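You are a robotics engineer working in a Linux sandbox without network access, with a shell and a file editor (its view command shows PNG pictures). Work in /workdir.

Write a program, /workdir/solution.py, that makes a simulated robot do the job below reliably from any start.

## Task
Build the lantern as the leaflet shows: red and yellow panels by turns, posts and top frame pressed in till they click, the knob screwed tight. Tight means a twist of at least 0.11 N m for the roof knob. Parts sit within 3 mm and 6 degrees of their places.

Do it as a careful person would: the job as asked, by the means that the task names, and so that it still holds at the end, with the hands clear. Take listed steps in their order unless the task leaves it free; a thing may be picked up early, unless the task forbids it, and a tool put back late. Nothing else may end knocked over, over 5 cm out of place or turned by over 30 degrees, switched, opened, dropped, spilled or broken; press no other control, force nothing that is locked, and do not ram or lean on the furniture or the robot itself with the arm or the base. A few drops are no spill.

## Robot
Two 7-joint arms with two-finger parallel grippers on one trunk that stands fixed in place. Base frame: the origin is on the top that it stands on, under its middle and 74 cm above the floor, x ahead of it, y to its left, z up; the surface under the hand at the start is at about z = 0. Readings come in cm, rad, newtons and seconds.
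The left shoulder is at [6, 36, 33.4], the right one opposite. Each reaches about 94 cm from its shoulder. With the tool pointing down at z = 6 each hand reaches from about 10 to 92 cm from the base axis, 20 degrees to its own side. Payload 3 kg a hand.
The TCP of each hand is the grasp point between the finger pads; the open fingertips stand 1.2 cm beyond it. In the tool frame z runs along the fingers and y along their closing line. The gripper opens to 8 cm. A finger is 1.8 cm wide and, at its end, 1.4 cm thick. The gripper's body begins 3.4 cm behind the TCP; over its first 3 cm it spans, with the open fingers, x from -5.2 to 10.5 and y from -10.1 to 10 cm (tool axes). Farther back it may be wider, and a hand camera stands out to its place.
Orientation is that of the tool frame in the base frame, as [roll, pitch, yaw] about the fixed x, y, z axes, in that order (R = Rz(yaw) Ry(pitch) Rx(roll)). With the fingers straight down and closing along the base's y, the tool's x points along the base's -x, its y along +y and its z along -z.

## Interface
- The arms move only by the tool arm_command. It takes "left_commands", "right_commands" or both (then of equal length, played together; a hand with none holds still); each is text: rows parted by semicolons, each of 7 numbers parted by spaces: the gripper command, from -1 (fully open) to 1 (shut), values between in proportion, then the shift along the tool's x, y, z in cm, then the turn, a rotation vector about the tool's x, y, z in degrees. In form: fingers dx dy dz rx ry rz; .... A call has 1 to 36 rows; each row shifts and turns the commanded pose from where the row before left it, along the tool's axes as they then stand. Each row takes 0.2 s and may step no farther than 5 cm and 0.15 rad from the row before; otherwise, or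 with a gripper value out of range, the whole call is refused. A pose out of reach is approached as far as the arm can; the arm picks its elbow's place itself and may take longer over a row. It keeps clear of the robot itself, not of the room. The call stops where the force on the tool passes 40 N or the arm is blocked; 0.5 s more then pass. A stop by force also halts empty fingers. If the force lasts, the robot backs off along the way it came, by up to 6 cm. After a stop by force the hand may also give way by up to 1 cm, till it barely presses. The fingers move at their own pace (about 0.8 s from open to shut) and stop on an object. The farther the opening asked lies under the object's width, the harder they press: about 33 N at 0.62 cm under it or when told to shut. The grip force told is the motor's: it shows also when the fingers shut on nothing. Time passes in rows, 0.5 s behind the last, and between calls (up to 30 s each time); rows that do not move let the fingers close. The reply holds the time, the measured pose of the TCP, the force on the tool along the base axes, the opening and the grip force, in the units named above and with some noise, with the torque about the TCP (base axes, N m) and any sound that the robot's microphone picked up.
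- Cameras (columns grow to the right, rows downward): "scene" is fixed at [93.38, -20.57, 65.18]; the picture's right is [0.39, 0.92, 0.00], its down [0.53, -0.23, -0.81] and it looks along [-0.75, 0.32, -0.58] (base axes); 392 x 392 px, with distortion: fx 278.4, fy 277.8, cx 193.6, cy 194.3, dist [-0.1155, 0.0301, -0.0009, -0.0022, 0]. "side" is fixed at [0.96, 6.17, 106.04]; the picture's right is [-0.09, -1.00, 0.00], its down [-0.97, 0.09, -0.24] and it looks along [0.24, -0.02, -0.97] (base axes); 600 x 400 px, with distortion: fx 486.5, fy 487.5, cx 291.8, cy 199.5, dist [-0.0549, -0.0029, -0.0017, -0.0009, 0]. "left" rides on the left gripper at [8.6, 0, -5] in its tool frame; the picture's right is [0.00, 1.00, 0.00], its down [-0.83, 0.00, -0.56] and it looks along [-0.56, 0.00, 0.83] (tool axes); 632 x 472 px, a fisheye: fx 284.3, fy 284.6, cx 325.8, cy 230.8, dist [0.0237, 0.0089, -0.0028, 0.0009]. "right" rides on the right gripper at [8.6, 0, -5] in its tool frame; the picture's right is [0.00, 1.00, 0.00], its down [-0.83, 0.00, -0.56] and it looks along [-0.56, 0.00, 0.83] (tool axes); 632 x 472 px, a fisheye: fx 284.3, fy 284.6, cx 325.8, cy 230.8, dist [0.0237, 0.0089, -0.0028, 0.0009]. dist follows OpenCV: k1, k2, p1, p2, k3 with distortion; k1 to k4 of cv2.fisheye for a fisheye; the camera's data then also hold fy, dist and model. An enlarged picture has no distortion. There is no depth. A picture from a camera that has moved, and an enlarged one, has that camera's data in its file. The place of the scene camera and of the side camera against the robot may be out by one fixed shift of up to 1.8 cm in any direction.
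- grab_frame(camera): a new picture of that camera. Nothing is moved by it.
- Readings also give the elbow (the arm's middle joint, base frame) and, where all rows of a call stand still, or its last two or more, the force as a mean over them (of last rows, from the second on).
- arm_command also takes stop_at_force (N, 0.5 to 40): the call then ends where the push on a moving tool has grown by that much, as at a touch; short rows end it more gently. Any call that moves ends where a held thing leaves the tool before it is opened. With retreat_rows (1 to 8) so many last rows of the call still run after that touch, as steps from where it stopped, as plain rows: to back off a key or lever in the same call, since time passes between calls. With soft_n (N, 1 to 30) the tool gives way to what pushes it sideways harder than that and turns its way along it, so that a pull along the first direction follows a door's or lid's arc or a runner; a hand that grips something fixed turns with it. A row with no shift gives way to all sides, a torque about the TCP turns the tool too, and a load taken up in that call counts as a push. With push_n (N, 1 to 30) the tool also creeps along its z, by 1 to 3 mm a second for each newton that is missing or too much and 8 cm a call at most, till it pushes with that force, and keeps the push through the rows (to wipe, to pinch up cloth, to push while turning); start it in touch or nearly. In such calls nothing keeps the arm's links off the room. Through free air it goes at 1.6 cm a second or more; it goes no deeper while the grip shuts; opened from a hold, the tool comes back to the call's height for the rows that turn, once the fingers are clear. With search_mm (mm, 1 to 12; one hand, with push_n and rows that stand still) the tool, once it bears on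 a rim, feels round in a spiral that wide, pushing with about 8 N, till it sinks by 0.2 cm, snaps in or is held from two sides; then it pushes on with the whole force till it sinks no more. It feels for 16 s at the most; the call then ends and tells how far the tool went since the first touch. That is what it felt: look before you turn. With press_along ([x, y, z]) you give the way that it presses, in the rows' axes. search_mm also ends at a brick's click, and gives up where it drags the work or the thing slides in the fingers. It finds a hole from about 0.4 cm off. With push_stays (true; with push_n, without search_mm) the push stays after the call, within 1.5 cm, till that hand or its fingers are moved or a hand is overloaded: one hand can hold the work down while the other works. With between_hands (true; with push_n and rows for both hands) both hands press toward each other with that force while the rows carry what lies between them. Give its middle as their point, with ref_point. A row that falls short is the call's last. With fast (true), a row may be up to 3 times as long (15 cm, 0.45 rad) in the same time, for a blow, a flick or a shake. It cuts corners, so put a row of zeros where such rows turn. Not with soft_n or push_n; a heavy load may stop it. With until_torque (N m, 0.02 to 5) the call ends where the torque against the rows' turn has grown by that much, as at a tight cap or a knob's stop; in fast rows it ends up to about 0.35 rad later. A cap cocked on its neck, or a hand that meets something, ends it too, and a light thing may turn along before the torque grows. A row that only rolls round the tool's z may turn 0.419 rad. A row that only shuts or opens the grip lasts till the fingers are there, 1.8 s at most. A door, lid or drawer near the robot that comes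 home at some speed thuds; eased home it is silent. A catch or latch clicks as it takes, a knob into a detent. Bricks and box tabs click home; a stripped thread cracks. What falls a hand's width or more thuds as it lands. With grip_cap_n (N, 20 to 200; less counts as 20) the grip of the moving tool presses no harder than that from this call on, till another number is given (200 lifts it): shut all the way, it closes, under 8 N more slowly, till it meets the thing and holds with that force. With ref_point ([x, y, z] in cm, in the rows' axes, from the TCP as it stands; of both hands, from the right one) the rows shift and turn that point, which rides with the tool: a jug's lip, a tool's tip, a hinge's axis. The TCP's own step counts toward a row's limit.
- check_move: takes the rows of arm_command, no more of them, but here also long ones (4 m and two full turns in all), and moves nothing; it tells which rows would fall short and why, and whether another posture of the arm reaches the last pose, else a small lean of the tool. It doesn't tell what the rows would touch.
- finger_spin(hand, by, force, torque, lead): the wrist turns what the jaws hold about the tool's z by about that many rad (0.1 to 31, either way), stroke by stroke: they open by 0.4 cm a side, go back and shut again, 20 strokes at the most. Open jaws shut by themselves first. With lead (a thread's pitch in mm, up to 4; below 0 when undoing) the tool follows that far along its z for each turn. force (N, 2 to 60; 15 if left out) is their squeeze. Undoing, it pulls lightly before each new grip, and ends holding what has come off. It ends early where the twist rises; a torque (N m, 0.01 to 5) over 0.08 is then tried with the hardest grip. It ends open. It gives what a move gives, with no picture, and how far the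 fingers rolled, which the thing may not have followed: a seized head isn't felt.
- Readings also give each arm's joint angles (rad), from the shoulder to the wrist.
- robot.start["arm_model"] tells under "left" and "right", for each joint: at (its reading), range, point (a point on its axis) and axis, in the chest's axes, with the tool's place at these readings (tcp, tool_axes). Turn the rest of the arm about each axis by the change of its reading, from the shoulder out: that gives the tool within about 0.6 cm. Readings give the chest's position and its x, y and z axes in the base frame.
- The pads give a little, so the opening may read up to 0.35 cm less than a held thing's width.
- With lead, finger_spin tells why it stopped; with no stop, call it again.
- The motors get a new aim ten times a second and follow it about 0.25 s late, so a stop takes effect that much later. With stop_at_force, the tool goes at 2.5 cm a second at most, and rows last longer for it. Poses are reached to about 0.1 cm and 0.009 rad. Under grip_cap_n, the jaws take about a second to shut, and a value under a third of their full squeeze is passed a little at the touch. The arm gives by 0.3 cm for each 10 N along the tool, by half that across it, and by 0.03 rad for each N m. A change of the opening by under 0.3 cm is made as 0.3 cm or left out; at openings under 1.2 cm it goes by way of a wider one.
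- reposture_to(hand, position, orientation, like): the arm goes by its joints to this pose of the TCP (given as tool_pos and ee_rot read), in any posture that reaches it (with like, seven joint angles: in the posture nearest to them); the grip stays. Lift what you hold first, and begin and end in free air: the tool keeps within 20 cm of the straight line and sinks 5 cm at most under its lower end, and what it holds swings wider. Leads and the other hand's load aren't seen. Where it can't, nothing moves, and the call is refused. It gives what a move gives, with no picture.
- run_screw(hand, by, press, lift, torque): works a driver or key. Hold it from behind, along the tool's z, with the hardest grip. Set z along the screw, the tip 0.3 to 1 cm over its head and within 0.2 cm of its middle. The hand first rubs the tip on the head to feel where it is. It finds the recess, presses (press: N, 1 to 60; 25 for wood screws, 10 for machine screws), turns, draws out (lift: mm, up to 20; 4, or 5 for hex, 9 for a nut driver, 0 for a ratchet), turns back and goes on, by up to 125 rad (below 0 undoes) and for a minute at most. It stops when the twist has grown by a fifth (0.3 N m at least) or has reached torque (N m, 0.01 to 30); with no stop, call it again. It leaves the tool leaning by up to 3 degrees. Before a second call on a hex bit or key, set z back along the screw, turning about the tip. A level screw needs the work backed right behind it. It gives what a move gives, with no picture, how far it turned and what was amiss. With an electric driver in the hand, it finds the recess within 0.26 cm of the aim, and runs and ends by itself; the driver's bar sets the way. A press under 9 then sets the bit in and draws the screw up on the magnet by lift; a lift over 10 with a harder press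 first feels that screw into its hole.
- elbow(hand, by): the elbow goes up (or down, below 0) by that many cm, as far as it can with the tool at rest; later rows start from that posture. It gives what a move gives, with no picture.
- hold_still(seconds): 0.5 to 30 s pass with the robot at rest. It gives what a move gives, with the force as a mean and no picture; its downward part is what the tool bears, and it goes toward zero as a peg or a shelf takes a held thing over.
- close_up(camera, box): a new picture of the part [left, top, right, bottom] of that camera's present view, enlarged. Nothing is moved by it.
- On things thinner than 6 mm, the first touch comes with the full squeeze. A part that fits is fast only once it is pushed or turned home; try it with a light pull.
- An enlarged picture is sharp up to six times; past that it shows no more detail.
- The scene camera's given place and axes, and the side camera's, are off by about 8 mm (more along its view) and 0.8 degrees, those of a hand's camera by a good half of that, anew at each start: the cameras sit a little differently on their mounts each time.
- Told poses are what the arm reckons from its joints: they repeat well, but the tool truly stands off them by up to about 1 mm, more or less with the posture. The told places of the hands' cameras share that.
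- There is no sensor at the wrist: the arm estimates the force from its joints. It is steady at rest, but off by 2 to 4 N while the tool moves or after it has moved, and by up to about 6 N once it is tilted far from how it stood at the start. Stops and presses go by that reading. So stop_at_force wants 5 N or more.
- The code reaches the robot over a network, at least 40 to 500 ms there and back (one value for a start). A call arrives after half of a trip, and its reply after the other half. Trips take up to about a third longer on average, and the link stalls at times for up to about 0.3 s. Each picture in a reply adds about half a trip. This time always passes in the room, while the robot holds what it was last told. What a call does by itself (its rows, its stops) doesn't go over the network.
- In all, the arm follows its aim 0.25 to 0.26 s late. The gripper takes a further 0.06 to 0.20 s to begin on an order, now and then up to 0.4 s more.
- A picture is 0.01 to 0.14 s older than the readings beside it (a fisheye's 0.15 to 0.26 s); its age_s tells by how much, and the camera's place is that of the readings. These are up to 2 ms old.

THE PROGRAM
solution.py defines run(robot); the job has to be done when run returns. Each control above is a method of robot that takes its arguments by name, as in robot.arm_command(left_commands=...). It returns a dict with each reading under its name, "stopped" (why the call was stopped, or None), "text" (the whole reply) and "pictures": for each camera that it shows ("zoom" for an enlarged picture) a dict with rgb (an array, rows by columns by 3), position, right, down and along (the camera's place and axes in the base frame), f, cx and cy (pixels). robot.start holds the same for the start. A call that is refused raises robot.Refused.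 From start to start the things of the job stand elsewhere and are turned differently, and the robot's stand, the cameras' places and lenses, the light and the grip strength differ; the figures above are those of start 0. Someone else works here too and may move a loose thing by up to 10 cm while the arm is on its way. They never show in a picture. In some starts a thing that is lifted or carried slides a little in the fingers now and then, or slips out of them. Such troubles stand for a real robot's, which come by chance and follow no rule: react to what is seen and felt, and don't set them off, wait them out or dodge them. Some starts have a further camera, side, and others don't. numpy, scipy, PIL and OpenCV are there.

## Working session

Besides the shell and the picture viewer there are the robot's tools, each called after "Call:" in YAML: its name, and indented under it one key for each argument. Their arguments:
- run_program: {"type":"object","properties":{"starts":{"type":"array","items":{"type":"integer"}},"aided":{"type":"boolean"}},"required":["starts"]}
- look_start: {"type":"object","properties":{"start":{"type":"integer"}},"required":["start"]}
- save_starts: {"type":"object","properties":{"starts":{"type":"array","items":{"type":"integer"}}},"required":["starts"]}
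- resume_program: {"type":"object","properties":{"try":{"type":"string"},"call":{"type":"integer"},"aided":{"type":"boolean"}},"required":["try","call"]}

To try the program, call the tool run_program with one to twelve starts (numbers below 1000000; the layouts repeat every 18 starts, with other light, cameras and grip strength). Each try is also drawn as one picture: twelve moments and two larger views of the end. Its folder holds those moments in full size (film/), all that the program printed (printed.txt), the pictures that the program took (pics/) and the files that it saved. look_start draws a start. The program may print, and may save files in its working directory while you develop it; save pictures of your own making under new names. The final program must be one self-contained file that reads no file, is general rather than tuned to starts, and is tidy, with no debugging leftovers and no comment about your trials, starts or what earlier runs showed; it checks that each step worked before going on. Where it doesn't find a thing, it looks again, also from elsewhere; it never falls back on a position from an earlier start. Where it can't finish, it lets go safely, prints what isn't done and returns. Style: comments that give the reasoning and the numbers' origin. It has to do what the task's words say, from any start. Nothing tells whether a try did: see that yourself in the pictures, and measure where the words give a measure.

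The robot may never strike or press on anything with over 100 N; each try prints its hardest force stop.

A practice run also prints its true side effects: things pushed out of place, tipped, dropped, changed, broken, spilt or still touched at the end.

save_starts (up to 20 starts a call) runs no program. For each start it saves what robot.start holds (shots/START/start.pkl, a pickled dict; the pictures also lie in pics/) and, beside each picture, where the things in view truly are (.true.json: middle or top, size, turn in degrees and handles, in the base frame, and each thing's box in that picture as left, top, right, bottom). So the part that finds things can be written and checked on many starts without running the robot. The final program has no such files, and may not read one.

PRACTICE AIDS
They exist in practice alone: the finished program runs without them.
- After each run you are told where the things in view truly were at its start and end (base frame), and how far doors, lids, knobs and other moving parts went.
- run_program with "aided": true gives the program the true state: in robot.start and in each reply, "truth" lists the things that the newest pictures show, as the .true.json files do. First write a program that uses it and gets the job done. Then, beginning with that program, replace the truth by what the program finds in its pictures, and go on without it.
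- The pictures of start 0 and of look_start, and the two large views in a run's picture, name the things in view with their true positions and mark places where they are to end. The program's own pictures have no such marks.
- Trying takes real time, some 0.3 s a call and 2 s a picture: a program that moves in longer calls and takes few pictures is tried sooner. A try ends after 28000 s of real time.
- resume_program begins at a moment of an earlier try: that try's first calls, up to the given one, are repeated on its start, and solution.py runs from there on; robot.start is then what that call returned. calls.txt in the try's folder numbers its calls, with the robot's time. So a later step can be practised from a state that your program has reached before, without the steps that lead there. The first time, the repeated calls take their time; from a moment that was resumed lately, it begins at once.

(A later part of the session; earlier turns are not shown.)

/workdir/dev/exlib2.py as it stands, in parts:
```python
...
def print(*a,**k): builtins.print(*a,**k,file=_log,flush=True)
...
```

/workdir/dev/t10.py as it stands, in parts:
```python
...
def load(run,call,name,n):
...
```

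```bash
cd /workdir; ls runs/039_start118 | grep -v "^fit\|^cp"; ls runs | tail -40 | tr '\n' ' '; echo; ls dev; python3 - <<'E'
import json,glob
d=json.load(open(glob.glob('/workdir/shots/0/pics/*scene.true.json')[0]))
print(json.dumps(d)[:1500])
E
grep -c LEANS runs/039_*/log.txt; for r in runs/036_* runs/035_* runs/034_*; do echo $r; grep "  lean" $r/log.txt | tail -4 | cut -c1-200; done
```

```text
calls.txt
film
film.png
log.txt
pics
printed.txt
solution.py
032_start57 032_start60 032_start65 032_start71 033_start1 033_start2 033_start3 033_start4 034_start37 034_start38 034_start40 034_start41 034_start43 034_start44 034_start46 034_start48 034_start49 034_start51 035_start54 035_start64 035_start83 035_start89 036_start56 036_start58 036_start59 036_start69 037_start100 037_start101 037_start104 037_start105 037_start107 037_start108 038_start107 038_start59 039_start109 039_start115 039_start117 039_start118 039_start120 039_start125 
all.py
build.py
cal.pkl
collect.py
cp.py
ed.py
exlib.py
exlib2.py
geo.py
h3.txt
harness.txt
kin.py
lg.py
lg.sh
m.py
m1.py
m2.py
m3.py
m4.py
m5.py
m6.py
m7.py
m8.py
m9.py
mont.py
mount0r.npy
mount16l.npy
mount16r.npy
probe1.txt
racks.py
rf.py
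stops.pkl
sv.py
t1.py
t10.py
t11.py
t12.py
t2.py
t3.py
t4.py
t5.py
t6.py
t7.py
t8.py
t9.py
truth.pkl
truth.py
v1.py
v2.py
v3.py
worlds.pkl
{"time_s": 0.0, "things": [{"name": "lantern base", "centre": [31.3, 5.1, 1.2], "size": [17.0, 14.7, 2.4], "yaw": -92.0, "tilt": 0, "foot_top_z": [0.0, 2.4], "box": [168, 224, 216, 264]}, {"name": "candle holder", "centre": [0.1, 24.0, 1.4], "size": [4.5, 4.5, 2.8], "yaw": 71.0, "tilt": 0, "foot_top_z": [0.0, 2.8], "box": [200, 181, 210, 188]}, {"name": "battery candle", "centre": [10.7, 21.0, 3.5], "size": [3.6, 3.6, 7.0], "yaw": 17.0, "tilt": 0, "foot_top_z": [0.0, 7.0], "box": [205, 186, 215, 203]}, {"name": "fish panel", "centre": [19.4, 40.5, 6.1], "size": [4.4, 0.3, 11.0], "yaw": -90.0, "tilt": 1, "foot_top_z": [0.6, 11.6], "box": [258, 174, 271, 198]}, {"name": "blossom panel", "centre": [28.0, 40.5, 6.1], "size": [4.4, 0.3, 11.0], "yaw": -90.0, "tilt": 1, "foot_top_z": [0.6, 11.6], "box": [271, 186, 285, 210]}, {"name": "fish panel", "centre": [23.6, 40.5, 6.1], "size": [4.4, 0.3, 11.0], "yaw": -90.0, "tilt": 1, "foot_top_z": [0.6, 11.6], "box": [264, 180, 277, 203]}, {"name": "blossom panel", "centre": [32.2, 40.5, 6.1], "size": [4.4, 0.3, 11.0], "yaw": -90.0, "tilt": 1, "foot_top_z": [0.6, 11.6], "box": [278, 192, 293, 216]}, {"name": "fish panel", "centre": [36.4, 40.5, 6.1], "size": [4.4, 0.3, 11.0], "yaw": -90.0, "tilt": 1, "foot_top_z": [0.6, 11.6], "box": [285, 199, 300, 223]}, {"name": "blossom panel", "centre": [40.4, 40.5, 6.1], "size": [4.4, 0.3, 11.0], "yaw": -90.0, "tilt": 1, "foot_top_z": [0.6, 11.6], "box": [292, 204, 308, 228]}, {"name": "lantern roof"
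runs/039_start109/log.txt:1
runs/039_start115/log.txt:2
runs/039_start117/log.txt:0
runs/039_start118/log.txt:0
runs/039_start120/log.txt:0
runs/039_start125/log.txt:1
runs/036_start56
1108       lean [('fish', 0), ('blos', 0), ('fish', 0), ('blos', 0), ('fish', 0), ('blos', 0)] [([36.2, 0.2, 1.2], -88.0)]
1248       lean [('fish', 0), ('blos', 0), ('fish', 0), ('blos', 0), ('fish', 0), ('blos', 0)] [([36.2, 0.3, 1.2], -88.0)]
1319       lean [('fish', 0), ('blos', 0), ('fish', 0), ('blos', 0), ('fish', 0), ('blos', 0)] [([36.2, 0.3, 1.2], -88.0)]
1661       lean [('fish', 0), ('blos', 0), ('fish', 0), ('blos', 0), ('fish', 0), ('blos', 0)] [([36.2, 0.3, 1.2], -88.0)]
runs/036_start58
 633       lean [] [([45.7, -8.7, 1.2], -89.0)]
 673       lean [] [([45.7, -8.7, 1.2], -89.0)]
 682       lean [] [([45.7, -8.7, 1.2], -89.0)]
 690       lean [] [([45.7, -8.7, 1.2], -89.0)]
runs/036_start59
 130       lean [('fish', 1)] [([38.5, -10.5, 1.2], -92.0)]
 208       lean [('fish', 1)] [([38.5, -10.5, 1.2], -92.0)]
runs/036_start69
runs/035_start54
 982       lean [('fish', 2), ('fish', 0), ('blos', 0), ('fish', 0), ('blos', 1)] [([31.3, 5.1, 1.2], -92.0)]
1037       lean [('fish', 2), ('blos', 1), ('fish', 0), ('blos', 0), ('fish', 0), ('blos', 1)] [([31.3, 5.1, 1.2], -92.0)]
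1081       lean [('fish', 2), ('blos', 0), ('fish', 0), ('blos', 0), ('fish', 0), ('blos', 1)] [([31.3, 5.1, 1.2], -92.0)]
1216       lean [('fish', 2), ('blos', 0), ('fish', 0), ('blos', 0), ('fish', 0), ('blos', 2)] [([31.3, 5.1, 1.2], -92.0)]
runs/035_start64
 784       lean [('fish', 0), ('blos', 0), ('fish', 0), ('blos', 2), ('fish', 0), ('blos', 0)] [([30.5, 4.4, 1.2], -85.0)]
 829       lean [('fish', 0), ('blos', 0), ('fish', 0), ('blos', 2), ('fish', 0), ('blos', 0)] [([30.5, 4.4, 1.2], -85.0)]
 955       lean [('fish', 0), ('blos', 0), ('fish', 0), ('blos', 2), ('fish', 0), ('blos', 0)] [([30.5, 4.4, 1.2], -85.0)]
 978       lean [('fish', 0), ('blos', 0), ('fish', 0), ('blos', 2), ('fish', 0), ('blos', 0)] [([30.5, 4.4, 1.2], -85.0)]
runs/035_start83
 714       lean [] [([36.4, 5.4, 1.2], -88.0)]
 752       lean [('fish', 2)] [([36.4, 5.4, 1.2], -88.0)]
 783       lean [('fish', 2), ('fish', 1)] [([36.4, 5.4, 1.2], -88.0)]
 822       lean [('fish', 2), ('fish', 1), ('fish', 1)] [([36.4, 5.4, 1.2], -88.0)]
runs/035_start89
 512       lean [] [([27.7, -5.5, 1.2], -84.0)]
 539       lean [] [([27.7, -5.5, 1.2], -84.0)]
 573       lean [] [([27.7, -5.5, 1.2], -84.0)]
 655       lean [('fish', 0)] [([27.7, -5.5, 1.2], -84.0)]
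runs/034_start37
runs/034_start38
runs/034_start40
 288       lean [] [([39.3, -10.6, 1.2], -90.0)]
 375       lean [] [([39.3, -10.6, 1.2], -90.0)]
 406       lean [] [([39.3, -10.5, 1.2], -89.0)]
 413       lean [] [([39.3, -10.5, 1.2], -89.0)]
runs/034_start41
runs/034_start43
1072       lean [('fish', 0), ('fish', 0), ('blos', 0), ('fish', 0), ('blos', 0)] [([33.1, -4.8, 1.2], -87.0)]
1177       lean [('fish', 0), ('blos', 0), ('fish', 0), ('blos', 0), ('fish', 0), ('blos', 0)] [([33.1, -4.8, 1.2], -87.0)]
1269       lean [('fish', 0), ('blos', 0), ('fish', 0), ('blos', 0), ('fish', 0), ('blos', 0)] [([33.1, -4.8, 1.2], -87.0)]
2163       lean [('fish', 0), ('blos', 0), ('fish', 0), ('blos', 0), ('fish', 0), ('blos', 0)] [([33.1, -4.8, 1.2], -87.0)]
runs/034_start44
 361       lean [] [([33.9, 6.5, 1.2], -91.0)]
 399       lean [] [([33.9, 6.5, 1.2], -91.0)]
 437       lean [] [([33.9, 6.5, 1.2], -91.0)]
 479       lean [] [([33.9, 6.5, 1.2], -91.0)]
runs/034_start46
 440       lean [] [([30.6, 4.3, 1.2], -86.0)]
 486       lean [] [([30.6, 4.3, 1.2], -86.0)]
 530       lean [] [([30.5, 4.3, 1.2], -86.0)]
 627       lean [('fish', 0)] [([30.5, 4.3, 1.2], -86.0)]
runs/034_start48
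 920       lean [('fish', 0), ('fish', 0), ('blos', 0), ('fish', 0), ('blos', 1)] [([32.4, -1.0, 1.2], -88.0)]
1020       lean [('fish', 0), ('blos', 0), ('fish', 0), ('blos', 0), ('fish', 0), ('blos', 1)] [([32.4, -1.0, 1.2], -88.0)]
1088       lean [('fish', 0), ('blos', 0), ('fish', 0), ('blos', 0), ('fish', 0), ('blos', 0)] [([32.3, -1.0, 1.2], -88.0)]
1298       lean [('fish', 0), ('blos', 0), ('fish', 0), ('blos', 0), ('fish', 0), ('blos', 0)] [([32.3, -1.0, 1.2], -88.0)]
runs/034_start49
 769       lean [('fish', 0), ('fish', 0), ('blos', 0), ('fish', 0), ('blos', 0)] [([39.3, -6.2, 1.2], -89.0)]
 859       lean [('fish', 0), ('blos', 0), ('fish', 0), ('blos', 0), ('fish', 0), ('blos', 0)] [([39.3, -6.2, 1.2], -89.0)]
 939       lean [('fish', 0), ('blos', 0), ('fish', 0), ('blos', 0), ('fish', 0), ('blos', 0)] [([39.3, -6.1, 1.2], -89.0)]
1393       lean [('fish', 0), ('blos', 0), ('fish', 0), ('blos', 0), ('fish', 0), ('blos', 0)] [([39.3, -6.1, 1.2], -89.0)]
runs/034_start51
 236       lean [] [([36.5, -4.7, 1.2], -98.0)]
 264       lean [] [([36.5, -4.7, 1.2], -98.0)]
 291       lean [] [([36.5, -4.7, 1.2], -98.0)]
```

View /workdir/runs/039_start118/film.png

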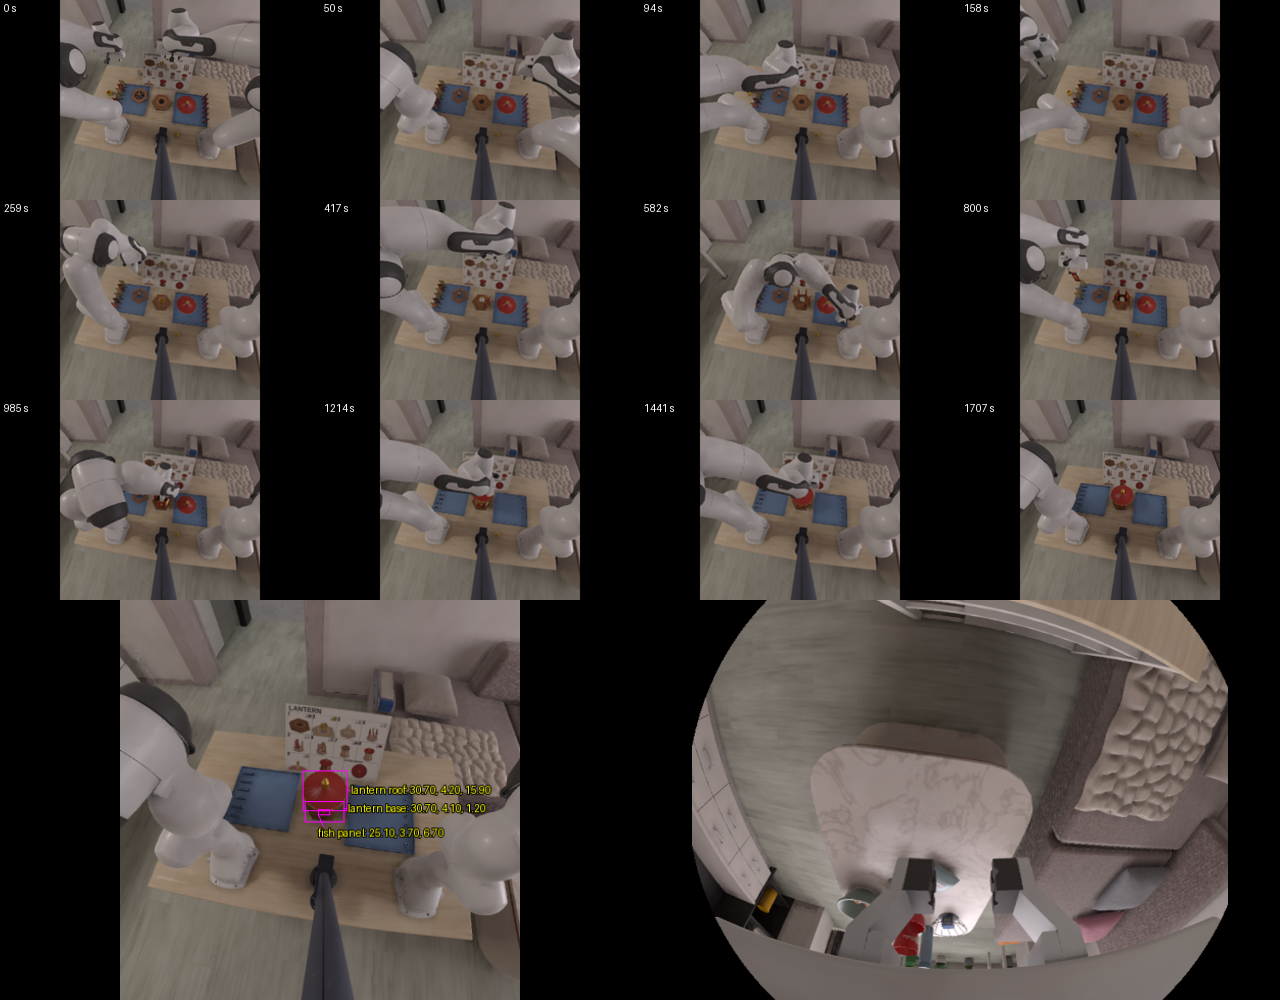

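```bash
cd /workdir && cat > /tmp/l1.py <<'E'
import pickle,glob,numpy as np,collections
C=collections.Counter()
for r in sorted(glob.glob('/workdir/runs/03[2-8]_*')):
    last=None
    for f in sorted(glob.glob(r+'/fit*.pkl')):
        d=pickle.load(open(f,'rb')); t=d['views'][-1]['truth']
        if not t: continue
        b=[o for o in t if 'base' in o['name']]
        if not b: continue
        c=np.array(b[0]['centre'][:2])
        ps=[(round(float(np.linalg.norm(np.array(o['centre'][:2])-c))-5.2,1),o['tilt'],o['size'][1]) for o in t if 'panel' in o['name'] and np.linalg.norm(np.array(o['centre'][:2])-c)<6.2 and abs(o['centre'][2]-6.7)<.2]
        for p in ps: C[p]+=1
        if ps: last=(f[-10:-4],d['kind'],ps)
    if last: print(r[-14:],last)
for k in sorted(C,key=lambda k:(k[1],k[0])): print(k,C[k])
E
python3 /tmp/l1.py; grep -B3 -A12 LEANS runs/039_start115/log.txt | grep "fit#\|LEANS" | cut -c1-200
```

```text
ns/032_start45 ('fit105', 'lantern', [(0.0, 0, 0.3), (-0.0, 0, 0.3), (-0.1, 0, 0.3), (0.0, 0, 0.3), (0.0, 0, 0.3), (-0.1, 0, 0.3)])
ns/032_start50 ('fit111', 'lantern', [(-0.4, 4, 0.3), (0.1, 0, 0.3), (0.3, 4, 0.3), (-0.1, 0, 0.3), (0.0, 0, 0.3), (0.5, 5, 0.3)])
ns/032_start52 ('fit093', 'lantern', [(-0.3, 3, 0.3), (0.0, 0, 0.3), (-0.0, 0, 0.3), (-0.0, 0, 0.3), (-0.0, 0, 0.3), (0.0, 0, 0.3)])
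ns/032_start57 ('fit140', 'knob', [(0.4, 5, 0.3), (0.3, 4, 0.3), (-0.1, 0, 0.3), (0.0, 0, 0.3), (0.0, 0, 0.3), (-0.0, 0, 0.3)])
ns/032_start60 ('fit148', 'knob', [(0.2, 2, 0.3), (0.0, 0, 0.3), (-0.0, 0, 0.3), (0.1, 0, 0.3), (0.0, 0, 0.3), (-0.0, 0, 0.3)])
ns/032_start71 ('fit115', 'lantern', [(0.0, 0, 0.3), (0.0, 0, 0.3), (0.0, 0, 0.3), (0.0, 0, 0.3), (0.2, 3, 0.3), (0.0, 0, 0.3)])
ns/034_start43 ('fit218', 'lantern', [(0.0, 0, 0.3), (0.0, 0, 0.3), (0.0, 0, 0.3), (-0.1, 0, 0.3), (0.0, 0, 0.3), (-0.0, 0, 0.3)])
ns/034_start44 ('fit061', 'red panel', [(-0.0, 1, 0.3)])
ns/034_start46 ('fit119', 'yellow panel', [(0.0, 0, 0.3), (-0.0, 0, 0.3)])
ns/034_start48 ('fit098', 'lantern', [(-0.1, 0, 0.3), (0.0, 0, 0.3), (0.1, 0, 0.3), (-0.0, 0, 0.3), (0.0, 0, 0.3), (-0.0, 0, 0.3)])
ns/034_start49 ('fit124', 'lantern', [(-0.1, 0, 0.3), (0.0, 0, 0.3), (-0.0, 0, 0.3), (-0.0, 0, 0.3), (0.0, 0, 0.3), (-0.0, 0, 0.3)])
ns/035_start54 ('fit116', 'lantern', [(0.2, 2, 0.3), (-0.0, 0, 0.3), (-0.0, 0, 0.3), (0.0, 0, 0.3), (-0.0, 0, 0.3), (-0.2, 2, 0.3)])
ns/035_start64 ('fit111', 'lantern', [(-0.1, 0, 0.3), (-0.0, 0, 0.3), (-0.0, 0, 0.3), (0.2, 2, 0.3), (-0.0, 0, 0.3), (0.0, 0, 0.3)])
ns/035_start83 ('fit209', 'yellow panel', [(0.2, 2, 0.3), (0.2, 1, 0.3), (-0.1, 1, 0.3), (0.1, 0, 0.3)])
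ns/035_start89 ('fit160', 'yellow panel', [(0.0, 0, 0.3), (-0.0, 0, 0.3)])
ns/036_start56 ('fit167', 'lantern', [(-0.0, 0, 0.3), (0.0, 0, 0.3), (0.0, 0, 0.3), (0.0, 0, 0.3), (0.0, 0, 0.3), (0.0, 0, 0.3)])
ns/036_start59 ('fit109', 'red panel', [(-0.2, 2, 0.3), (-0.0, 0, 0.3)])
s/038_start107 ('fit082', 'yellow panel', [(0.1, 0, 0.3), (-0.1, 1, 0.3), (-0.3, 2, 0.3), (0.0, 0, 0.3)])
ns/038_start59 ('fit147', 'yellow panel', [(0.2, 3, 0.3), (0.1, 1, 0.3), (0.0, 0, 0.3), (0.2, 2, 0.3)])
(-0.1, 0, 0.3) 658
(0.0, 0, 0.3) 3804
(0.1, 0, 0.3) 305
(-0.2, 1, 0.3) 4
(-0.1, 1, 0.3) 198
(0.0, 1, 0.3) 46
(0.1, 1, 0.3) 98
(0.2, 1, 0.3) 161
(-0.3, 2, 0.3) 40
(-0.2, 2, 0.3) 101
(-0.1, 2, 0.3) 4
(0.2, 2, 0.3) 302
(-0.4, 3, 0.3) 5
(-0.3, 3, 0.3) 30
(-0.2, 3, 0.3) 1
(0.2, 3, 0.3) 16
(0.3, 3, 0.3) 12
(-0.4, 4, 0.3) 34
(0.3, 4, 0.3) 95
(0.4, 5, 0.3) 67
(0.5, 5, 0.3) 34
 808   fit#76 yellow panel  (38.30 -4.90 1.21 T3.4 y91.6) step [-0.    0.01 -0.  ] [3.4 0.  0. ] share 0.95 n35 dbt [0.07 0.04 0.08]
 808   LEANS
 822   fit#77 yellow panel  (38.30 -4.91 1.21 T2.9 y91.6) step [-0.01  0.01 -0.01] [ 2.9 -0.   0. ] share 0.95 n35 dbt [0.07 0.04 0.08]
 822   LEANS
 839   fit#78 yellow panel  (38.32 -4.93 1.21 T0.0 y91.6) step [-0.03 -0.01 -0.  ] [0. 0. 0.] share 1.00 n41 dbt [0.06 0.03 0.08]
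 848   fit#79 yellow panel  (32.94 30.41 0.59 T1.5 y89.9) step [-0.31 -0.04 -0.01] [ 1.5 -0.   0.2] share 1.00 n50 dbt [0.08 0.07 0.05]
```

```bash
cd /workdir && for r in 118 120 117; do echo == $r; grep -A8 "  touch\| touch " runs/039_start$r/log.txt | grep "fit#.*panel  (" | cut -c1-170; grep " stroke\|pressed" runs/039_start$r/log.txt | tail -22 | cut -c1-190; done
```

```text
== 118
 463   fit#44 red panel  (36.37 40.38 0.60 T1.6 y89.8) step [ 0.15 -0.09 -0.  ] [ 1.6 -0.  -0.1] share 1.00 n50 dbt [0.08 0.06 0.05]
 498   fit#47 red panel  (33.48 -0.24 1.19 T0.1 y33.9) step [-0.02  0.   -0.04] [0.1 0.  0.5] share 0.95 n57 dbt [0.05 0.03 0.08]
 505   fit#48 red panel  (23.71 40.43 0.60 T1.3 y90.1) step [ 0.18 -0.02 -0.  ] [-1.3  0.1  0.2] share 1.00 n50 dbt [0.03 0.04 0.05]
 539   fit#51 red panel  (36.35 40.48 0.59 T3.1 y89.7) step [ 0.11 -0.02 -0.  ] [ 3.1 -0.  -0.2] share 1.00 n50 dbt [0.09 0.06 0.05]
 579   fit#54 red panel  (32.98 8.75 1.18 T0.4 y-26.4) step [-0.04 -0.03 -0.02] [ 0.2 -0.  -0. ] share 0.70 n42 dbt [0.06 0.03 0.08]
 588   fit#55 red panel  (19.42 40.43 0.60 T1.0 y90.1) step [ 0.17  0.07 -0.  ] [-1.   0.   0.2] share 1.00 n50 dbt [0.03 0.07 0.05]
 619   fit#58 red panel  (36.37 40.39 0.59 T2.2 y89.9) step [-0.03 -0.02 -0.  ] [-2.2  0.1  0. ] share 1.00 n50 dbt [0.07 0.07 0.05]
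 653   fit#61 red panel  (25.45 3.75 1.17 T0.3 y-86.0) step [ 0.05 -0.02 -0.04] [0.1 0.  0.4] share 1.00 n60 dbt [0.05 0.03 0.08]
 661   fit#62 yellow panel  (40.58 40.40 0.60 T1.6 y89.9) step [ 0.18 -0.1  -0.  ] [ 1.6 -0.   0. ] share 1.00 n50 dbt [0.08 0.06 0.05]
 692   fit#65 yellow panel  (28.34 -0.56 1.17 T0.1 y-26.1) step [ 0.01  0.01 -0.04] [-0.   0.   0.3] share 0.76 n35 dbt [0.06 0.04 0.08]
 706   fit#66 yellow panel  (32.17 40.35 0.60 T1.3 y90.2) step [ 0.12 -0.08 -0.  ] [1.3 0.  0.3] share 1.00 n50 dbt [0.08 0.06 0.05]
 751   fit#69 yellow panel  (35.88 4.48 1.18 T0.1 y-85.7) step [ 0.04 -0.02 -0.02] [-0.1  0.   0.3] share 1.00 n45 dbt [0.06 0.03 0.08]
 878   fit#73 yellow panel  (27.77 8.47 1.16 T0.6 y34.4) step [ 0.02 -0.02 -0.05] [-0.6  0.   0.3] share 1.00 n60 dbt [0.03 0.03 0.09]
 256  pressed 0.038 [-0.019  0.054] [ 3.7  1.3 -3.3] 1
 331  pressed -0.135 [ 0.059 -0.018] [ 2.5  0.6 -0.3] 3
 366  pressed -0.081 [ 0.062 -0.031] [ 0.7 -0.3 -2.5] 4
 493  pressed 0.005 [0.019 0.036] [0.5 0.1 1.4] 6
 572  pressed 0.003 [-0.024 -0.013] [ 1.1 -0.9  0.4] 6
 687  pressed -0.025 [-0.053 -0.007] [-0.1  0.9  1.8] 6
 942  pressed -0.448 [ 0.093 -0.088] [ 3.1 -2.6  1.8] 7
1280  stroke 51.215 53.973 0.0 None (30.85 4.14 20.25 t8.2 h137 y134) [-0.19  0.43  0.  ] [-3.3  4.8  7.1] 2.48 []
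1313  stroke 224.019 214.286 53.973 None (30.94 3.68 20.10 t0.4 h97 y151) [-0.19  0.25 -0.01] [ 5.1 -5.2  8.5] 2.52 []
1351  stroke 229.92 215.088 268.259 None (30.62 3.96 20.01 t0.1 h14 y156) [-0.15  0.29 -0.09] [-1.  -7.   9.9] 2.54 []
1399  stroke 229.92 215.031 483.347 None (30.54 4.03 20.03 t0.5 h158 y155) [-0.08  0.21 -0.04] [-3.3 -2.7  9.6] 2.48 []
1440  stroke 230.608 216.807 698.378 None (30.67 4.10 20.03 t0.1 h64 y154) [-0.05  0.23 -0.02] [-4.4 -7.8 11.1] 2.54 []
1472  stroke 231.124 223.396 915.185 None (30.68 4.04 19.88 t0.5 h77 y148) [ 0.01  0.24 -0.02] [-2.   2.5 10.9] 2.48 []
1496  stroke 231.009 224.198 1138.582 None (30.64 4.07 19.83 t0.5 h57 y147) [ 0.01  0.06 -0.06] [ 1.9 -3.2 10.1] 2.54 []
1533  stroke 231.41 222.995 1362.78 None (30.69 4.04 19.75 t0.4 h135 y148) [0.07 0.4  0.05] [ 1.3 -1.5 10. ] 2.52 []
1565  stroke 230.493 216.865 1585.775 None (30.72 4.02 19.69 t0.4 h106 y154) [-0.06  0.49  0.02] [ 2.4 -0.3 11. ] 2.48 []
1590  stroke 231.41 224.37 1802.64 None (30.65 4.09 19.67 t0.4 h26 y148) [ 0.02  0.21 -0.03] [-0.4  0.3  9.1] 2.56 []
1610  stroke 231.41 142.781 2027.01 stopped in row 24  (30.69 4.04 19.53 t0.2 h42 y-129) [-0.12  0.17 -0.07] [-0.1  1.9  1.7] 2.48 []
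1619  stroke 233.587 0.859 2169.791 stopped in row 3 ( (30.64 4.08 19.57 t0.1 h-70 y20) [-0.24  0.   -0.03] [-1.9  1.7  3.4] 2.48 []
1627  stroke 237.598 5.787 2170.651 stopped in row 4 ( (30.71 4.09 19.62 t0.0 h109 y19) [ 0.01  0.03 -0.02] [-1.5 -1.1  2.5] 2.48 []
1632  stroke 231.811 19.824 2176.437 None (30.76 4.11 19.50 t0.1 h-170 y-2) [-0.06  0.16  0.22] [-0.5  1.8 11.7] 2.56 []
== 120
 557   fit#44 red panel  (40.66 36.36 0.60 T1.5 y84.6) step [ 0.13  0.13 -0.  ] [ 1.5 -0.  -0.1] share 1.00 n50 dbt [0.08 0.06 0.05]
 587   fit#47 red panel  (27.24 -1.27 1.17 T0.4 y92.6) step [-0.03  0.02 -0.  ] [ 0.4 -0.  -0.1] share 1.00 n60 dbt [0.05 0.03 0.08]
 766   fit#53 red panel  (35.20 -5.40 1.23 T1.3 y-147.6) step [0.13 0.05 0.02] [ 1.2  0.1 -0.4] share 0.98 n59 dbt [0.06 0.03 0.07]
 777   fit#54 red panel  (23.89 37.84 0.60 T1.5 y84.9) step [ 0.08  0.17 -0.  ] [-1.5 -0.   0.2] share 1.00 n50 dbt [0.03 0.04 0.05]
 816   fit#57 red panel  (40.65 36.40 0.60 T2.7 y84.8) step [ 0.05  0.01 -0.  ] [-2.7  0.1  0. ] share 1.00 n50 dbt [0.07 0.07 0.05]
 861   fit#60 red panel  (34.83 3.60 1.19 T0.3 y-26.6) step [-0.05 -0.01 -0.01] [ 0.  -0.   0.6] share 1.00 n60 dbt [0.05 0.03 0.08]
 868   fit#61 yellow panel  (44.81 35.97 0.60 T1.3 y84.8) step [ 0.13  0.16 -0.  ] [-1.3  0.   0.1] share 1.00 n50 dbt [0.08 0.06 0.05]
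 908   fit#64 yellow panel  (29.69 3.35 1.15 T0.3 y32.8) step [ 0.01 -0.02 -0.03] [-0.3  0.  -0. ] share 1.00 n39 dbt [0.06 0.04 0.08]
 914   fit#65 yellow panel  (36.40 36.73 0.60 T1.0 y84.9) step [ 0.12  0.2  -0.  ] [-1.   0.   0.1] share 1.00 n50 dbt [0.08 0.06 0.05]
 947   fit#68 yellow panel  (30.04 -5.60 1.18 T0.1 y152.8) step [-0.   -0.01 -0.01] [0. 0. 0.] share 1.00 n38 dbt [0.06 0.04 0.08]
1041   fit#72 yellow panel  (37.78 -0.66 1.24 T0.4 y92.4) step [-0.01 -0.   -0.03] [-0.2 -0.  -0.2] share 0.86 n32 dbt [0.07 0.04 0.08]
 282  pressed -0.029 [-0.021 -0.066] [-0.4 -1.6  0.5] 1
 311  pressed -0.053 [-0.067  0.001] [-0.3  1.4  2.2] 2
 384  pressed -0.021 [0.069 0.006] [-0.2  0.6 -0.7] 4
 474  pressed 0.843 [-0.049  0.082] [ 0.7 -1.4 -3.9] 5
1139  pressed -0.362 [-0.053  0.01 ] [-0.6 -2.4  0.7] 7
1422  stroke 59.523 56.093 0.0 None (32.38 -1.01 20.20 t0.1 h158 y141) [-0.04 -0.08 -0.02] [-0.2  2.3  9.7] 2.53 []
1446  stroke 236.911 230.1 56.093 None (32.38 -1.03 20.15 t0.1 h-24 y145) [-0.12  0.1   0.01] [-1.8  6.1  9.7] 2.48 []
1504  stroke 237.312 229.069 286.192 None (32.40 -1.04 20.03 t0.5 h179 y146) [-0.31  0.17  0.02] [-1.7  4.7  9.6] 2.48 []
1528  stroke 237.025 230.386 515.261 None (32.42 -1.05 20.06 t0.4 h109 y145) [-0.25  0.17  0.15] [ 0.  -2.3  7.8] 2.52 []
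1549  stroke 236.911 229.069 745.647 None (32.46 -1.07 20.04 t0.4 h158 y146) [-0.27 -0.16  0.05] [-4.1  5.6 12.2] 2.52 []
1574  stroke 237.14 230.616 974.716 None (32.42 -1.01 19.86 t0.3 h55 y145) [-0.11  0.1  -0.01] [-5.2 -2.3 11.2] 2.48 []
1603  stroke 238.515 231.017 1205.331 None (32.44 -1.01 19.89 t0.3 h76 y146) [ 0.04 -0.06  0.13] [-2.7 -3.7  9.3] 2.5 []
1630  stroke 237.999 230.1 1436.348 None (32.45 -1.03 19.84 t0.2 h-153 y146) [-0.17  0.13 -0.05] [-3.5  4.4 10.2] 2.53 []
1675  stroke 237.312 229.813 1666.448 None (32.48 -1.06 19.74 t0.6 h142 y145) [ 0.13  0.06 -0.07] [-0.3 -0.1  9.8] 2.48 []
1726  stroke 236.911 230.616 1896.261 None (32.51 -1.06 19.69 t0.3 h-18 y145) [ 0.02 -0.08  0.01] [-4.7  0.7 11.3] 2.52 []
1742  stroke 237.942 61.02 2126.877 stopped in row 11  (32.45 -0.99 19.63 t0.5 h162 y-45) [ 0.11 -0.19 -0.12] [-1.   0.4  0.1] 2.53 []
1750  stroke 237.999 2.005 2187.897 stopped in row 3 ( (32.44 -0.98 19.58 t0.2 h166 y14) [ 0.   -0.2   0.04] [-1.4  2.1  0.1] 2.52 []
1757  stroke 237.713 4.698 2189.902 stopped in row 4 ( (32.40 -0.98 19.57 t0.1 h-5 y12) [-0.1  -0.06  0.18] [ 0.   2.5 -0.7] 2.48 []
1762  stroke 233.014 20.225 2194.6 None (32.48 -1.02 19.51 t0.2 h-167 y-9) [-0.1  -0.21  0.29] [-4.6  4.6  9.7] 2.52 []
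== 117
 462   fit#47 red panel  (36.30 40.47 0.60 T1.5 y89.8) step [ 0.09  0.07 -0.  ] [ 1.5 -0.  -0.5] share 1.00 n50 dbt [0.09 0.06 0.05]
 499   fit#50 red panel  (30.15 1.20 1.23 T0.2 y-148.5) step [ 0.04  0.02 -0.01] [-0.1  0.  -0.4] share 1.00 n60 dbt [0.05 0.03 0.08]
 507   fit#51 red panel  (23.68 40.44 0.60 T1.3 y90.1) step [ 0.12  0.09 -0.  ] [-1.3 -0.  -0.2] share 1.00 n50 dbt [0.04 0.04 0.05]
 541   fit#54 red panel  (36.32 40.55 0.59 T1.8 y89.7) step [ 0.09  0.01 -0.  ] [ 1.8 -0.  -0.1] share 1.00 n50 dbt [0.09 0.06 0.05]
 576   fit#57 red panel  (29.85 10.25 1.24 T0.3 y151.6) step [-0.02  0.01  0.02] [-0.1 -0.  -0.4] share 1.00 n60 dbt [0.05 0.03 0.08]
 583   fit#58 red panel  (19.50 40.49 0.60 T1.4 y90.0) step [ 0.18  0.08 -0.  ] [-1.4 -0.  -0.2] share 1.00 n50 dbt [0.03 0.07 0.05]
 614   fit#61 red panel  (36.33 40.54 0.59 T0.3 y89.7) step [ 0.04  0.01 -0.  ] [-0.3  0.  -0. ] share 1.00 n50 dbt [0.08 0.06 0.05]
 648   fit#64 red panel  (22.21 5.40 1.22 T0.4 y-87.9) step [ 0.07 -0.04 -0.02] [-0.3  0.   0.2] share 1.00 n60 dbt [0.05 0.03 0.07]
 655   fit#65 yellow panel  (40.52 40.43 0.60 T2.0 y89.9) step [ 0.04  0.05 -0.  ] [-2.   0.  -0.3] share 1.00 n50 dbt [0.08 0.06 0.05]
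 685   fit#68 yellow panel  (32.66 5.81 1.20 T0.4 y91.9) step [-0.05 -0.04 -0.01] [-0.4 -0.  -0.1] share 1.00 n60 dbt [0.05 0.03 0.08]
 699   fit#69 yellow panel  (32.10 40.49 0.60 T1.7 y89.8) step [ 0.13  0.07 -0.  ] [ 1.7 -0.  -0.4] share 1.00 n50 dbt [0.09 0.06 0.05]
 726   fit#72 yellow panel  (24.96 1.03 1.23 T0.3 y151.6) step [-0.01  0.04 -0.01] [ 0.3  0.  -0.3] share 1.00 n60 dbt [0.05 0.03 0.07]
 865   fit#76 yellow panel  (40.49 40.49 0.60 T2.0 y89.7) step [ 0.03  0.03 -0.  ] [-2.   0.  -0.2] share 1.00 n50 dbt [0.08 0.06 0.05]
 905   fit#79 yellow panel  (24.73 10.12 1.22 T0.5 y32.1) step [ 0.03 -0.02 -0.04] [0.3 0.1 0.2] share 0.95 n36 dbt [0.06 0.04 0.08]
 277  pressed -0.029 [0.02  0.016] [-1.3 -2.9  8.5] 1
 955  pressed -0.534 [ 0.02  -0.147] [-5.8  8.1 29.6] 7
1225  stroke 210.497 197.957 0.0 None (27.44 5.68 20.16 t2.6 h-19 y152) [-0.01  0.08 -0.12] [-3.9  2.5  8.8] 2.52 []
1268  stroke 226.826 208.729 197.957 None (27.67 5.53 20.37 t0.3 h159 y154) [ 0.   -0.04 -0.04] [ 1.8  6.7 10.5] 2.46 []
1294  stroke 224.707 209.989 406.685 None (27.66 5.53 20.40 t1.2 h110 y150) [-0.24 -0.04  0.  ] [ 2.2 -5.4  9.6] 2.52 []
1319  stroke 224.592 209.301 616.674 None (27.62 5.46 20.28 t0.5 h160 y150) [-0.3   0.02  0.09] [-2.5 -5.1  9.3] 2.52 []
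1345  stroke 224.305 209.989 825.976 None (27.66 5.51 20.17 t0.6 h113 y150) [-0.3   0.06  0.  ] [-2.6 -2.3 12.1] 2.46 []
1375  stroke 224.821 210.333 1035.965 None (27.54 5.48 20.02 t0.4 h95 y150) [-0.24  0.1  -0.21] [-1.2 -5.7 11.4] 2.52 []
1403  stroke 225.222 211.02 1246.298 None (27.50 5.57 19.99 t0.5 h23 y150) [-0.38  0.04 -0.02] [-5.8 -3.4 10.2] 2.48 []
1435  stroke 225.738 210.619 1457.318 None (27.48 5.58 19.99 t0.4 h88 y150) [-0.15  0.08  0.  ] [-3.1 -0.3 10.2] 2.52 []
1456  stroke 224.821 40.795 1667.937 stopped in row 9 ( (27.56 5.55 19.96 t0.4 h-104 y-31) [-0.18  0.2   0.08] [-0.9 -0.2  2.1] 2.48 []
1483  stroke 234.218 216.406 1708.732 None (27.52 5.57 19.83 t0.4 h140 y153) [-0.16  0.12  0.07] [-2.3  3.1  8.7] 2.52 []
1514  stroke 224.821 133.9 1925.138 stopped in row 23  (27.52 5.61 19.85 t0.5 h153 y-130) [-0.22  0.06 -0.1 ] [-1.4  0.2  0.9] 2.46 []
1526  stroke 228.202 12.089 2059.038 stopped in row 4 ( (27.50 5.60 19.94 t0.2 h26 y5) [-0.08 -0.02 -0.26] [-3.1  0.8  1.7] 2.46 []
1532  stroke 237.025 1.203 2071.128 stopped in row 3 ( (27.49 5.63 19.86 t0.5 h178 y25) [-0.16 -0.26 -0.07] [-3.1  1.9  0.8] 2.52 []
1535  stroke 235.822 19.194 2072.331 None (27.49 5.62 19.70 t0.6 h158 y5) [0.08 0.01 0.19] [-3.7  5.2  9.7] 2.48 []
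```

```bash
cd /workdir && grep " stroke\| regrip" runs/036_start56/log.txt | cut -c1-200 | head -40; grep -l finger_spin runs/*/calls.txt | tr '\n' ' '; echo; sed -n 1,8p runs/039_start118/calls.txt | cut -c1-200; grep -n "push_n" runs/039_start118/calls.txt | cut -c1-330 | head -5; grep -A40 "===== knob" runs/039_start118/log.txt | grep -v settle | cut -c1-220 | head -50
```

```text
1681  stroke 114.24 112.013 0.0 None (36.10 0.31 20.21 t0.1 h106 y145) [-0.31 -0.52  0.1 ] [-2.1  1.9  6.9] 2.5 [([36.2, 0.3, 1.2], -88.0)]
1687  regrip (36.04 0.22 20.24 t0.1 h4 y21) 2.5
1707  stroke 238.114 230.902 112.013 None (36.23 0.17 20.14 t0.6 h123 y150) [-0.28 -0.26 -0.06] [ 3.  -4.9 10.6] 2.5 [([36.1, 0.2, 1.2], -88.0)]
1714  regrip (36.08 0.22 20.12 t0.2 h173 y21) 2.53
1736  stroke 238.629 231.131 342.915 None (36.14 0.22 20.02 t0.1 h60 y150) [-0.06 -0.1   0.02] [ 1.  -2.3  9.4] 2.53 [([36.1, 0.2, 1.2], -88.0)]
1747  regrip (36.05 0.24 20.13 t0.1 h110 y20) 2.53
1781  stroke 238.228 230.501 574.046 None (36.14 0.22 20.04 t0.5 h140 y150) [-0.28 -0.24 -0.07] [2.1 0.  9. ] 2.53 [([36.1, 0.2, 1.2], -88.0)]
1789  regrip (36.08 0.22 20.01 t0.1 h110 y20) 2.5
1823  stroke 237.598 231.303 804.547 None (36.10 0.25 19.92 t0.4 h83 y149) [-0.24 -0.07  0.11] [ 0.9 -1.6 11.6] 2.5 [([36.1, 0.2, 1.2], -88.0)]
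1830  regrip (36.06 0.22 19.88 t0.1 h-69 y21) 2.53
1846  stroke 239.088 231.074 1035.85 None (36.14 0.25 19.75 t0.3 h100 y150) [-0.33 -0.22  0.16] [ 1.  -3.2  8.8] 2.5 [([36.1, 0.2, 1.2], -88.0)]
1856  regrip (36.03 0.23 19.89 t0.1 h-102 y20) 2.53
1900  stroke 238.343 231.303 1266.924 None (36.12 0.22 19.80 t0.2 h88 y149) [-0.12 -0.19  0.08] [-1.1  1.5 10.4] 2.53 [([36.1, 0.2, 1.2], -88.0)]
1911  regrip (36.09 0.23 19.78 t0.1 h37 y20) 2.5
1919  stroke 238.515 19.996 1498.227 stopped in row 5 ( (36.09 0.23 19.76 t0.2 h120 y0) [-0.29 -0.34  0.06] [-0.5  1.3 -0.1] 2.5 [([36.1, 0.2, 1.2], -89.0)]
1927  regrip (36.12 0.24 19.83 t0.1 h162 y20) 2.5
1931  stroke 238.228 4.412 1518.224 stopped in row 3 ( (36.13 0.25 19.76 t0.4 h147 y16) [-0.32 -0.1   0.  ] [-0.6  1.3  0.3] 2.5 [([36.1, 0.2, 1.2], -89.0)]
1936  regrip (36.06 0.24 19.81 t0.1 h-70 y20) 2.5
1958  stroke 237.942 231.418 1522.635 None (36.11 0.26 19.73 t0.4 h76 y149) [-0.36 -0.33  0.08] [-3.2 -0.9 10.3] 2.5 [([36.1, 0.2, 1.2], -89.0)]
1968  regrip (36.08 0.26 19.68 t0.0 h-69 y21) 2.53
1999  stroke 239.03 230.787 1754.053 None (36.14 0.24 19.60 t0.1 h138 y150) [-0.15 -0.02  0.05] [-3.7  4.1 10.2] 2.5 [([36.1, 0.2, 1.2], -89.0)]
2009  regrip (36.05 0.26 19.65 t0.4 h-145 y20) 2.53
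2042  stroke 238.515 186.211 1984.84 stopped in row 29  (36.13 0.31 19.56 t0.5 h53 y-165) [-0.21 -0.09 -0.07] [-0.9  3.4  0. ] 2.53 [([36.1, 0.3, 1.2], -88.0)]
2048  regrip (35.97 0.26 19.59 t0.2 h29 y21) 2.53
2051  stroke 238.687 2.578 2171.052 stopped in row 3 ( (35.98 0.27 19.58 t0.2 h108 y18) [-0.18 -0.43  0.18] [-2.2  3.   0.1] 2.53 [([36.1, 0.3, 1.2], -88.0)]
2054  regrip (35.99 0.26 19.66 t0.2 h110 y20) 2.53
2056  stroke 237.827 4.698 2173.63 stopped in row 4 ( (35.98 0.28 19.60 t0.3 h153 y15) [-0.23 -0.2   0.18] [-0.6  2.  -2.1] 2.56 [([36.1, 0.3, 1.2], -88.0)]
2061  stroke 233.129 20.741 2178.328 None (35.88 0.36 19.48 t0.1 h136 y-6) [ 0.13 -0.11  0.25] [-5.2  4.9  8. ] 2.5 [([36.1, 0.3, 1.2], -88.0)]
runs/015_start16/calls.txt runs/016_start16/calls.txt runs/017_start16/calls.txt runs/018_start16/calls.txt runs/019_start16/calls.txt runs/029_start16/calls.txt 
1 1.4 s arm_command
2 2.4 s arm_command
3 2.8 s check_move
4 4.0 s arm_command
5 8.2 s reposture_to
6 8.6 s check_move
7 11.1 s arm_command
8 12.4 s hold_still
1008 ===== knob (5.42 -12.58 1.28 t90.0 h-86 y94) 1228.8 call 770
1017 travel left (7.83 -11.27 13.67 t0.0 h-180 y0) [ 0.043 -0.185  0.079 -0.002  0.003  0.002] None via z26
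1019 seek knob (4.96 -12.20 1.28 t90.0 h-81 y99) 0.673
1022 twisted [ 0.216  0.089  0.859  2.194 -0.089  0.895  1.124]
1025 UNTWIST left (42.00 -11.10 40.01 t0.1 h-49 y-61) [ 0.787  0.101  0.138  1.766 -0.014  1.276 -0.138]
1028 travel left (5.51 -11.99 13.88 t15.0 h-30 y150) [ 0.023 -0.097  0.02   0.002  0.002  0.001] None via z40
1031 seek knob (4.25 -10.65 1.28 t90.0 h132 y-48) 0.671
1032   fit#86 knob framed (4.93 -12.73 1.26 t89.9 h-90 y90) step [-0.02  0.06 -0.02] [-0.1 -0.  -2. ] share 0.87 n110 dbt [0.03 0.02 0.06]
1032 identify knob (4.93 -12.73 1.26 t89.9 h-90 y90) 0.866 0.901 #86
1087 WAY 19.8 left (4.98 -11.29 2.46 t21.1 h31 y-105) -> (40.65 53.85 2.05 t55.0 h15 y15) False 2.55
1090 travel left (6.08 -10.62 9.34 t21.1 h31 y-105) [-0.085 -0.     0.041  0.001  0.002 -0.   ] None via z26
1092   fit#87 knob  (4.95 -12.84 1.26 t89.9 h-90 y90) step [ 0.11  0.01 -0.01] [ 0.   0.  -0.2] share 0.85 n52 dbt [0.05 0.03 0.04]
1099 gripped knob 2.48 [-0.034  0.     0.015]
1109 travel left (40.65 53.85 4.59 t55.0 h15 y15) [ 0.356 -0.018 -0.122  0.003  0.003 -0.003] None via z26
1111   fit#88 knob framed (39.65 53.99 2.94 T20.1 y179.4) step [ 0.01 -0.04  0.03] [ 0.  -0.  -0.2] share 0.19 n8 dbt [0.1  0.04 0.06]
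1139 travel right (32.31 41.74 18.34 t45.0 h-120 y-120) [ 0.165 -0.05   0.     0.001  0.    -0.001] None via z47
1143 LOOSE right (32.19 41.76 18.32 t45.0 h-120 y-120) (41.19 41.76 23.72 t45.0 h-120 y-120)
1155 LOOSE right (41.24 41.68 23.70 t45.0 h-120 y-120) (47.60 35.32 19.20 t45.0 h-120 y-120)
1161 LOOSE right (47.52 35.36 19.25 t45.0 h-120 y-120) (56.52 35.36 27.15 t45.0 h-120 y-120)
1173   fit#89 knob framed (39.65 53.98 2.92 T19.8 y179.4) step [-0.01 -0.04  0.03] [ 0.   0.3 -0. ] share 0.49 n43 dbt [0.08 0.04 0.06]
1173   fit#90 knob framed (39.62 53.97 2.85 T18.7 y179.4) step [-0.07 -0.04  0.08] [0.  1.4 0.4] share 0.52 n43 dbt [0.13 0.04 0.09]
1173   fit#91 knob framed (39.68 53.77 2.69 T19.0 y178.1) step [ 1.   -0.06 -0.74] [0.1 1.7 4.9] share 0.46 n38 dbt [0.14 0.04 0.1 ]
1181    ! 853 arm_command ['stopped in row 1 (left hand): the force on the tool changed by as much as was asked; the commanded pose now li']
1181  touch -0.083 [0. 0.] [ 0.008 -0.035] [-2.3 -0.3 -1.1]
1184 ===== knob (40.00 54.00 0.29 T20.0 y179.1) 1392.1 call 856
1188 travel left (41.71 55.21 13.89 t0.0 h-150 y30) [-0.01  -0.122 -0.044  0.007 -0.001 -0.002] None via z26
1190 seek knob (39.84 53.88 -0.00 T0.0 y-8.1) 0.714
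1195 travel left (40.51 53.87 13.82 t15.0 h30 y-150) [-0.017  0.035 -0.047  0.003 -0.002 -0.001] None via z26
1197 seek knob (39.87 53.86 0.00 T0.0 y15.0) 0.697
1199   fit#92 knob framed (39.89 53.61 -0.02 T0.0 y-3.4) step [-0.09 -0.04 -0.02] [ 0.  0. -0.] share 0.95 n88 dbt [0.03 0.02 0.06]
1199 identify knob (39.89 53.61 -0.02 T0.0 y-3.4) 0.946 0.855 #92
1199 twisted [ 1.239 -0.138 -1.744  2.578 -0.173  0.813 -2.967]
1203 UNTWIST left (42.02 53.74 39.98 t0.2 h88 y27) [-0.476 -0.492  0.016  2.388  0.01   1.246  0.007]
1204 WAY 0.3 left (39.89 53.61 1.43 t0.0 h-37 y-33) -> (30.66 4.15 20.31 t0.1 h-148 y-176) True 2.55
1207 travel left (39.89 53.60 8.43 t0.0 h-37 y-33) [-0.007 -0.136 -0.013 -0.003  0.003 -0.001] None via z40
1209   fit#93 knob  (39.92 53.66 -0.02 T0.0 y-3.4) step [0.03 0.05 0.  ] [-0. -0. -0.] share 0.90 n46 dbt [0.04 0.03 0.05]
1214 gripped knob 2.52 [-0.061  0.     0.032]
1221 travel left (30.72 4.15 22.85 t0.1 h-148 y-176) [ 0.016 -0.026 -0.123  0.006  0.006 -0.002] None via z23
1224   fit#94 knob framed (30.64 4.09 21.49 T0.5 y-146.0) step [-0.01  0.08 -0.01] [-0.  -0.1 -0.1] share 0.47 n21 dbt [0.08 0.03 0.05]
1232 travel right (52.46 -8.32 38.23 t65.0 h-30 y-30) [ 0.05  -0.059  0.046  0.001  0.001  0.003] None via z38
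1239   fit#95 knob framed (30.63 4.12 21.51 T0.4 y-146.1) step [-0.01  0.05 -0.03] [-0.1 -0.4 -0. ] share 0.31 n32 dbt [0.08 0.03 0.05]
1240   fit#96 knob framed (30.55 4.10 21.49 T3.0 y-145.7) step [-0.02  0.07 -0.  ] [-0.  -3.4 -0.3] share 0.41 n41 dbt [0.11 0.03 0.07]
1240   fit#97 knob framed (30.48 4.09 21.45 T3.5 y-145.3) step [ 0.04  0.07 -1.46] [-0.1 -3.9 -0.8] share 0.52 n53 dbt [0.11 0.03 0.06]
1241   fit#98 lantern  (30.71 4.10 -0.01 T0.1 y33.7) step [-0.01 -0.07 -0.04] [ 0. -0.  0.] share 0.90 n112 dbt [0.04 0.04 0.03]
1245    ! 898 arm_command ['stopped in row 1 (left hand): the force on the tool changed by as much as was asked; the commanded pose now li']
1245  touch 0.321 [0. 0.] [-0.036 -0.048] [ 1.6 -0.3 -1.5]
1251   fit#99 knob framed (30.78 3.98 21.26 T0.3 y-146.2) step [0.02 0.04 0.02] [ 0.  -0.1 -0. ] share 0.67 n32 dbt [0.08 0.02 0.05]
1259 travel right (52.58 -8.49 38.02 t65.0 h-30 y-30) [-0.06   0.012  0.086  0.002  0.003  0.002] None via z38
1267   fit#100 knob framed (30.80 3.99 21.28 T0.7 y-146.2) step [ 0.05  0.02 -0.01] [-0.  -0.6 -0.1] share 0.51 n55 dbt [0.07 0.02 0.05]
1267   fit#101 knob framed (30.80 3.96 21.33 T4.3 y-145.6) step [ 0.15  0.05 -0.04] [-0.  -4.1 -0.6] share 0.56 n57 dbt [0.1  0.02 0.06]
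```

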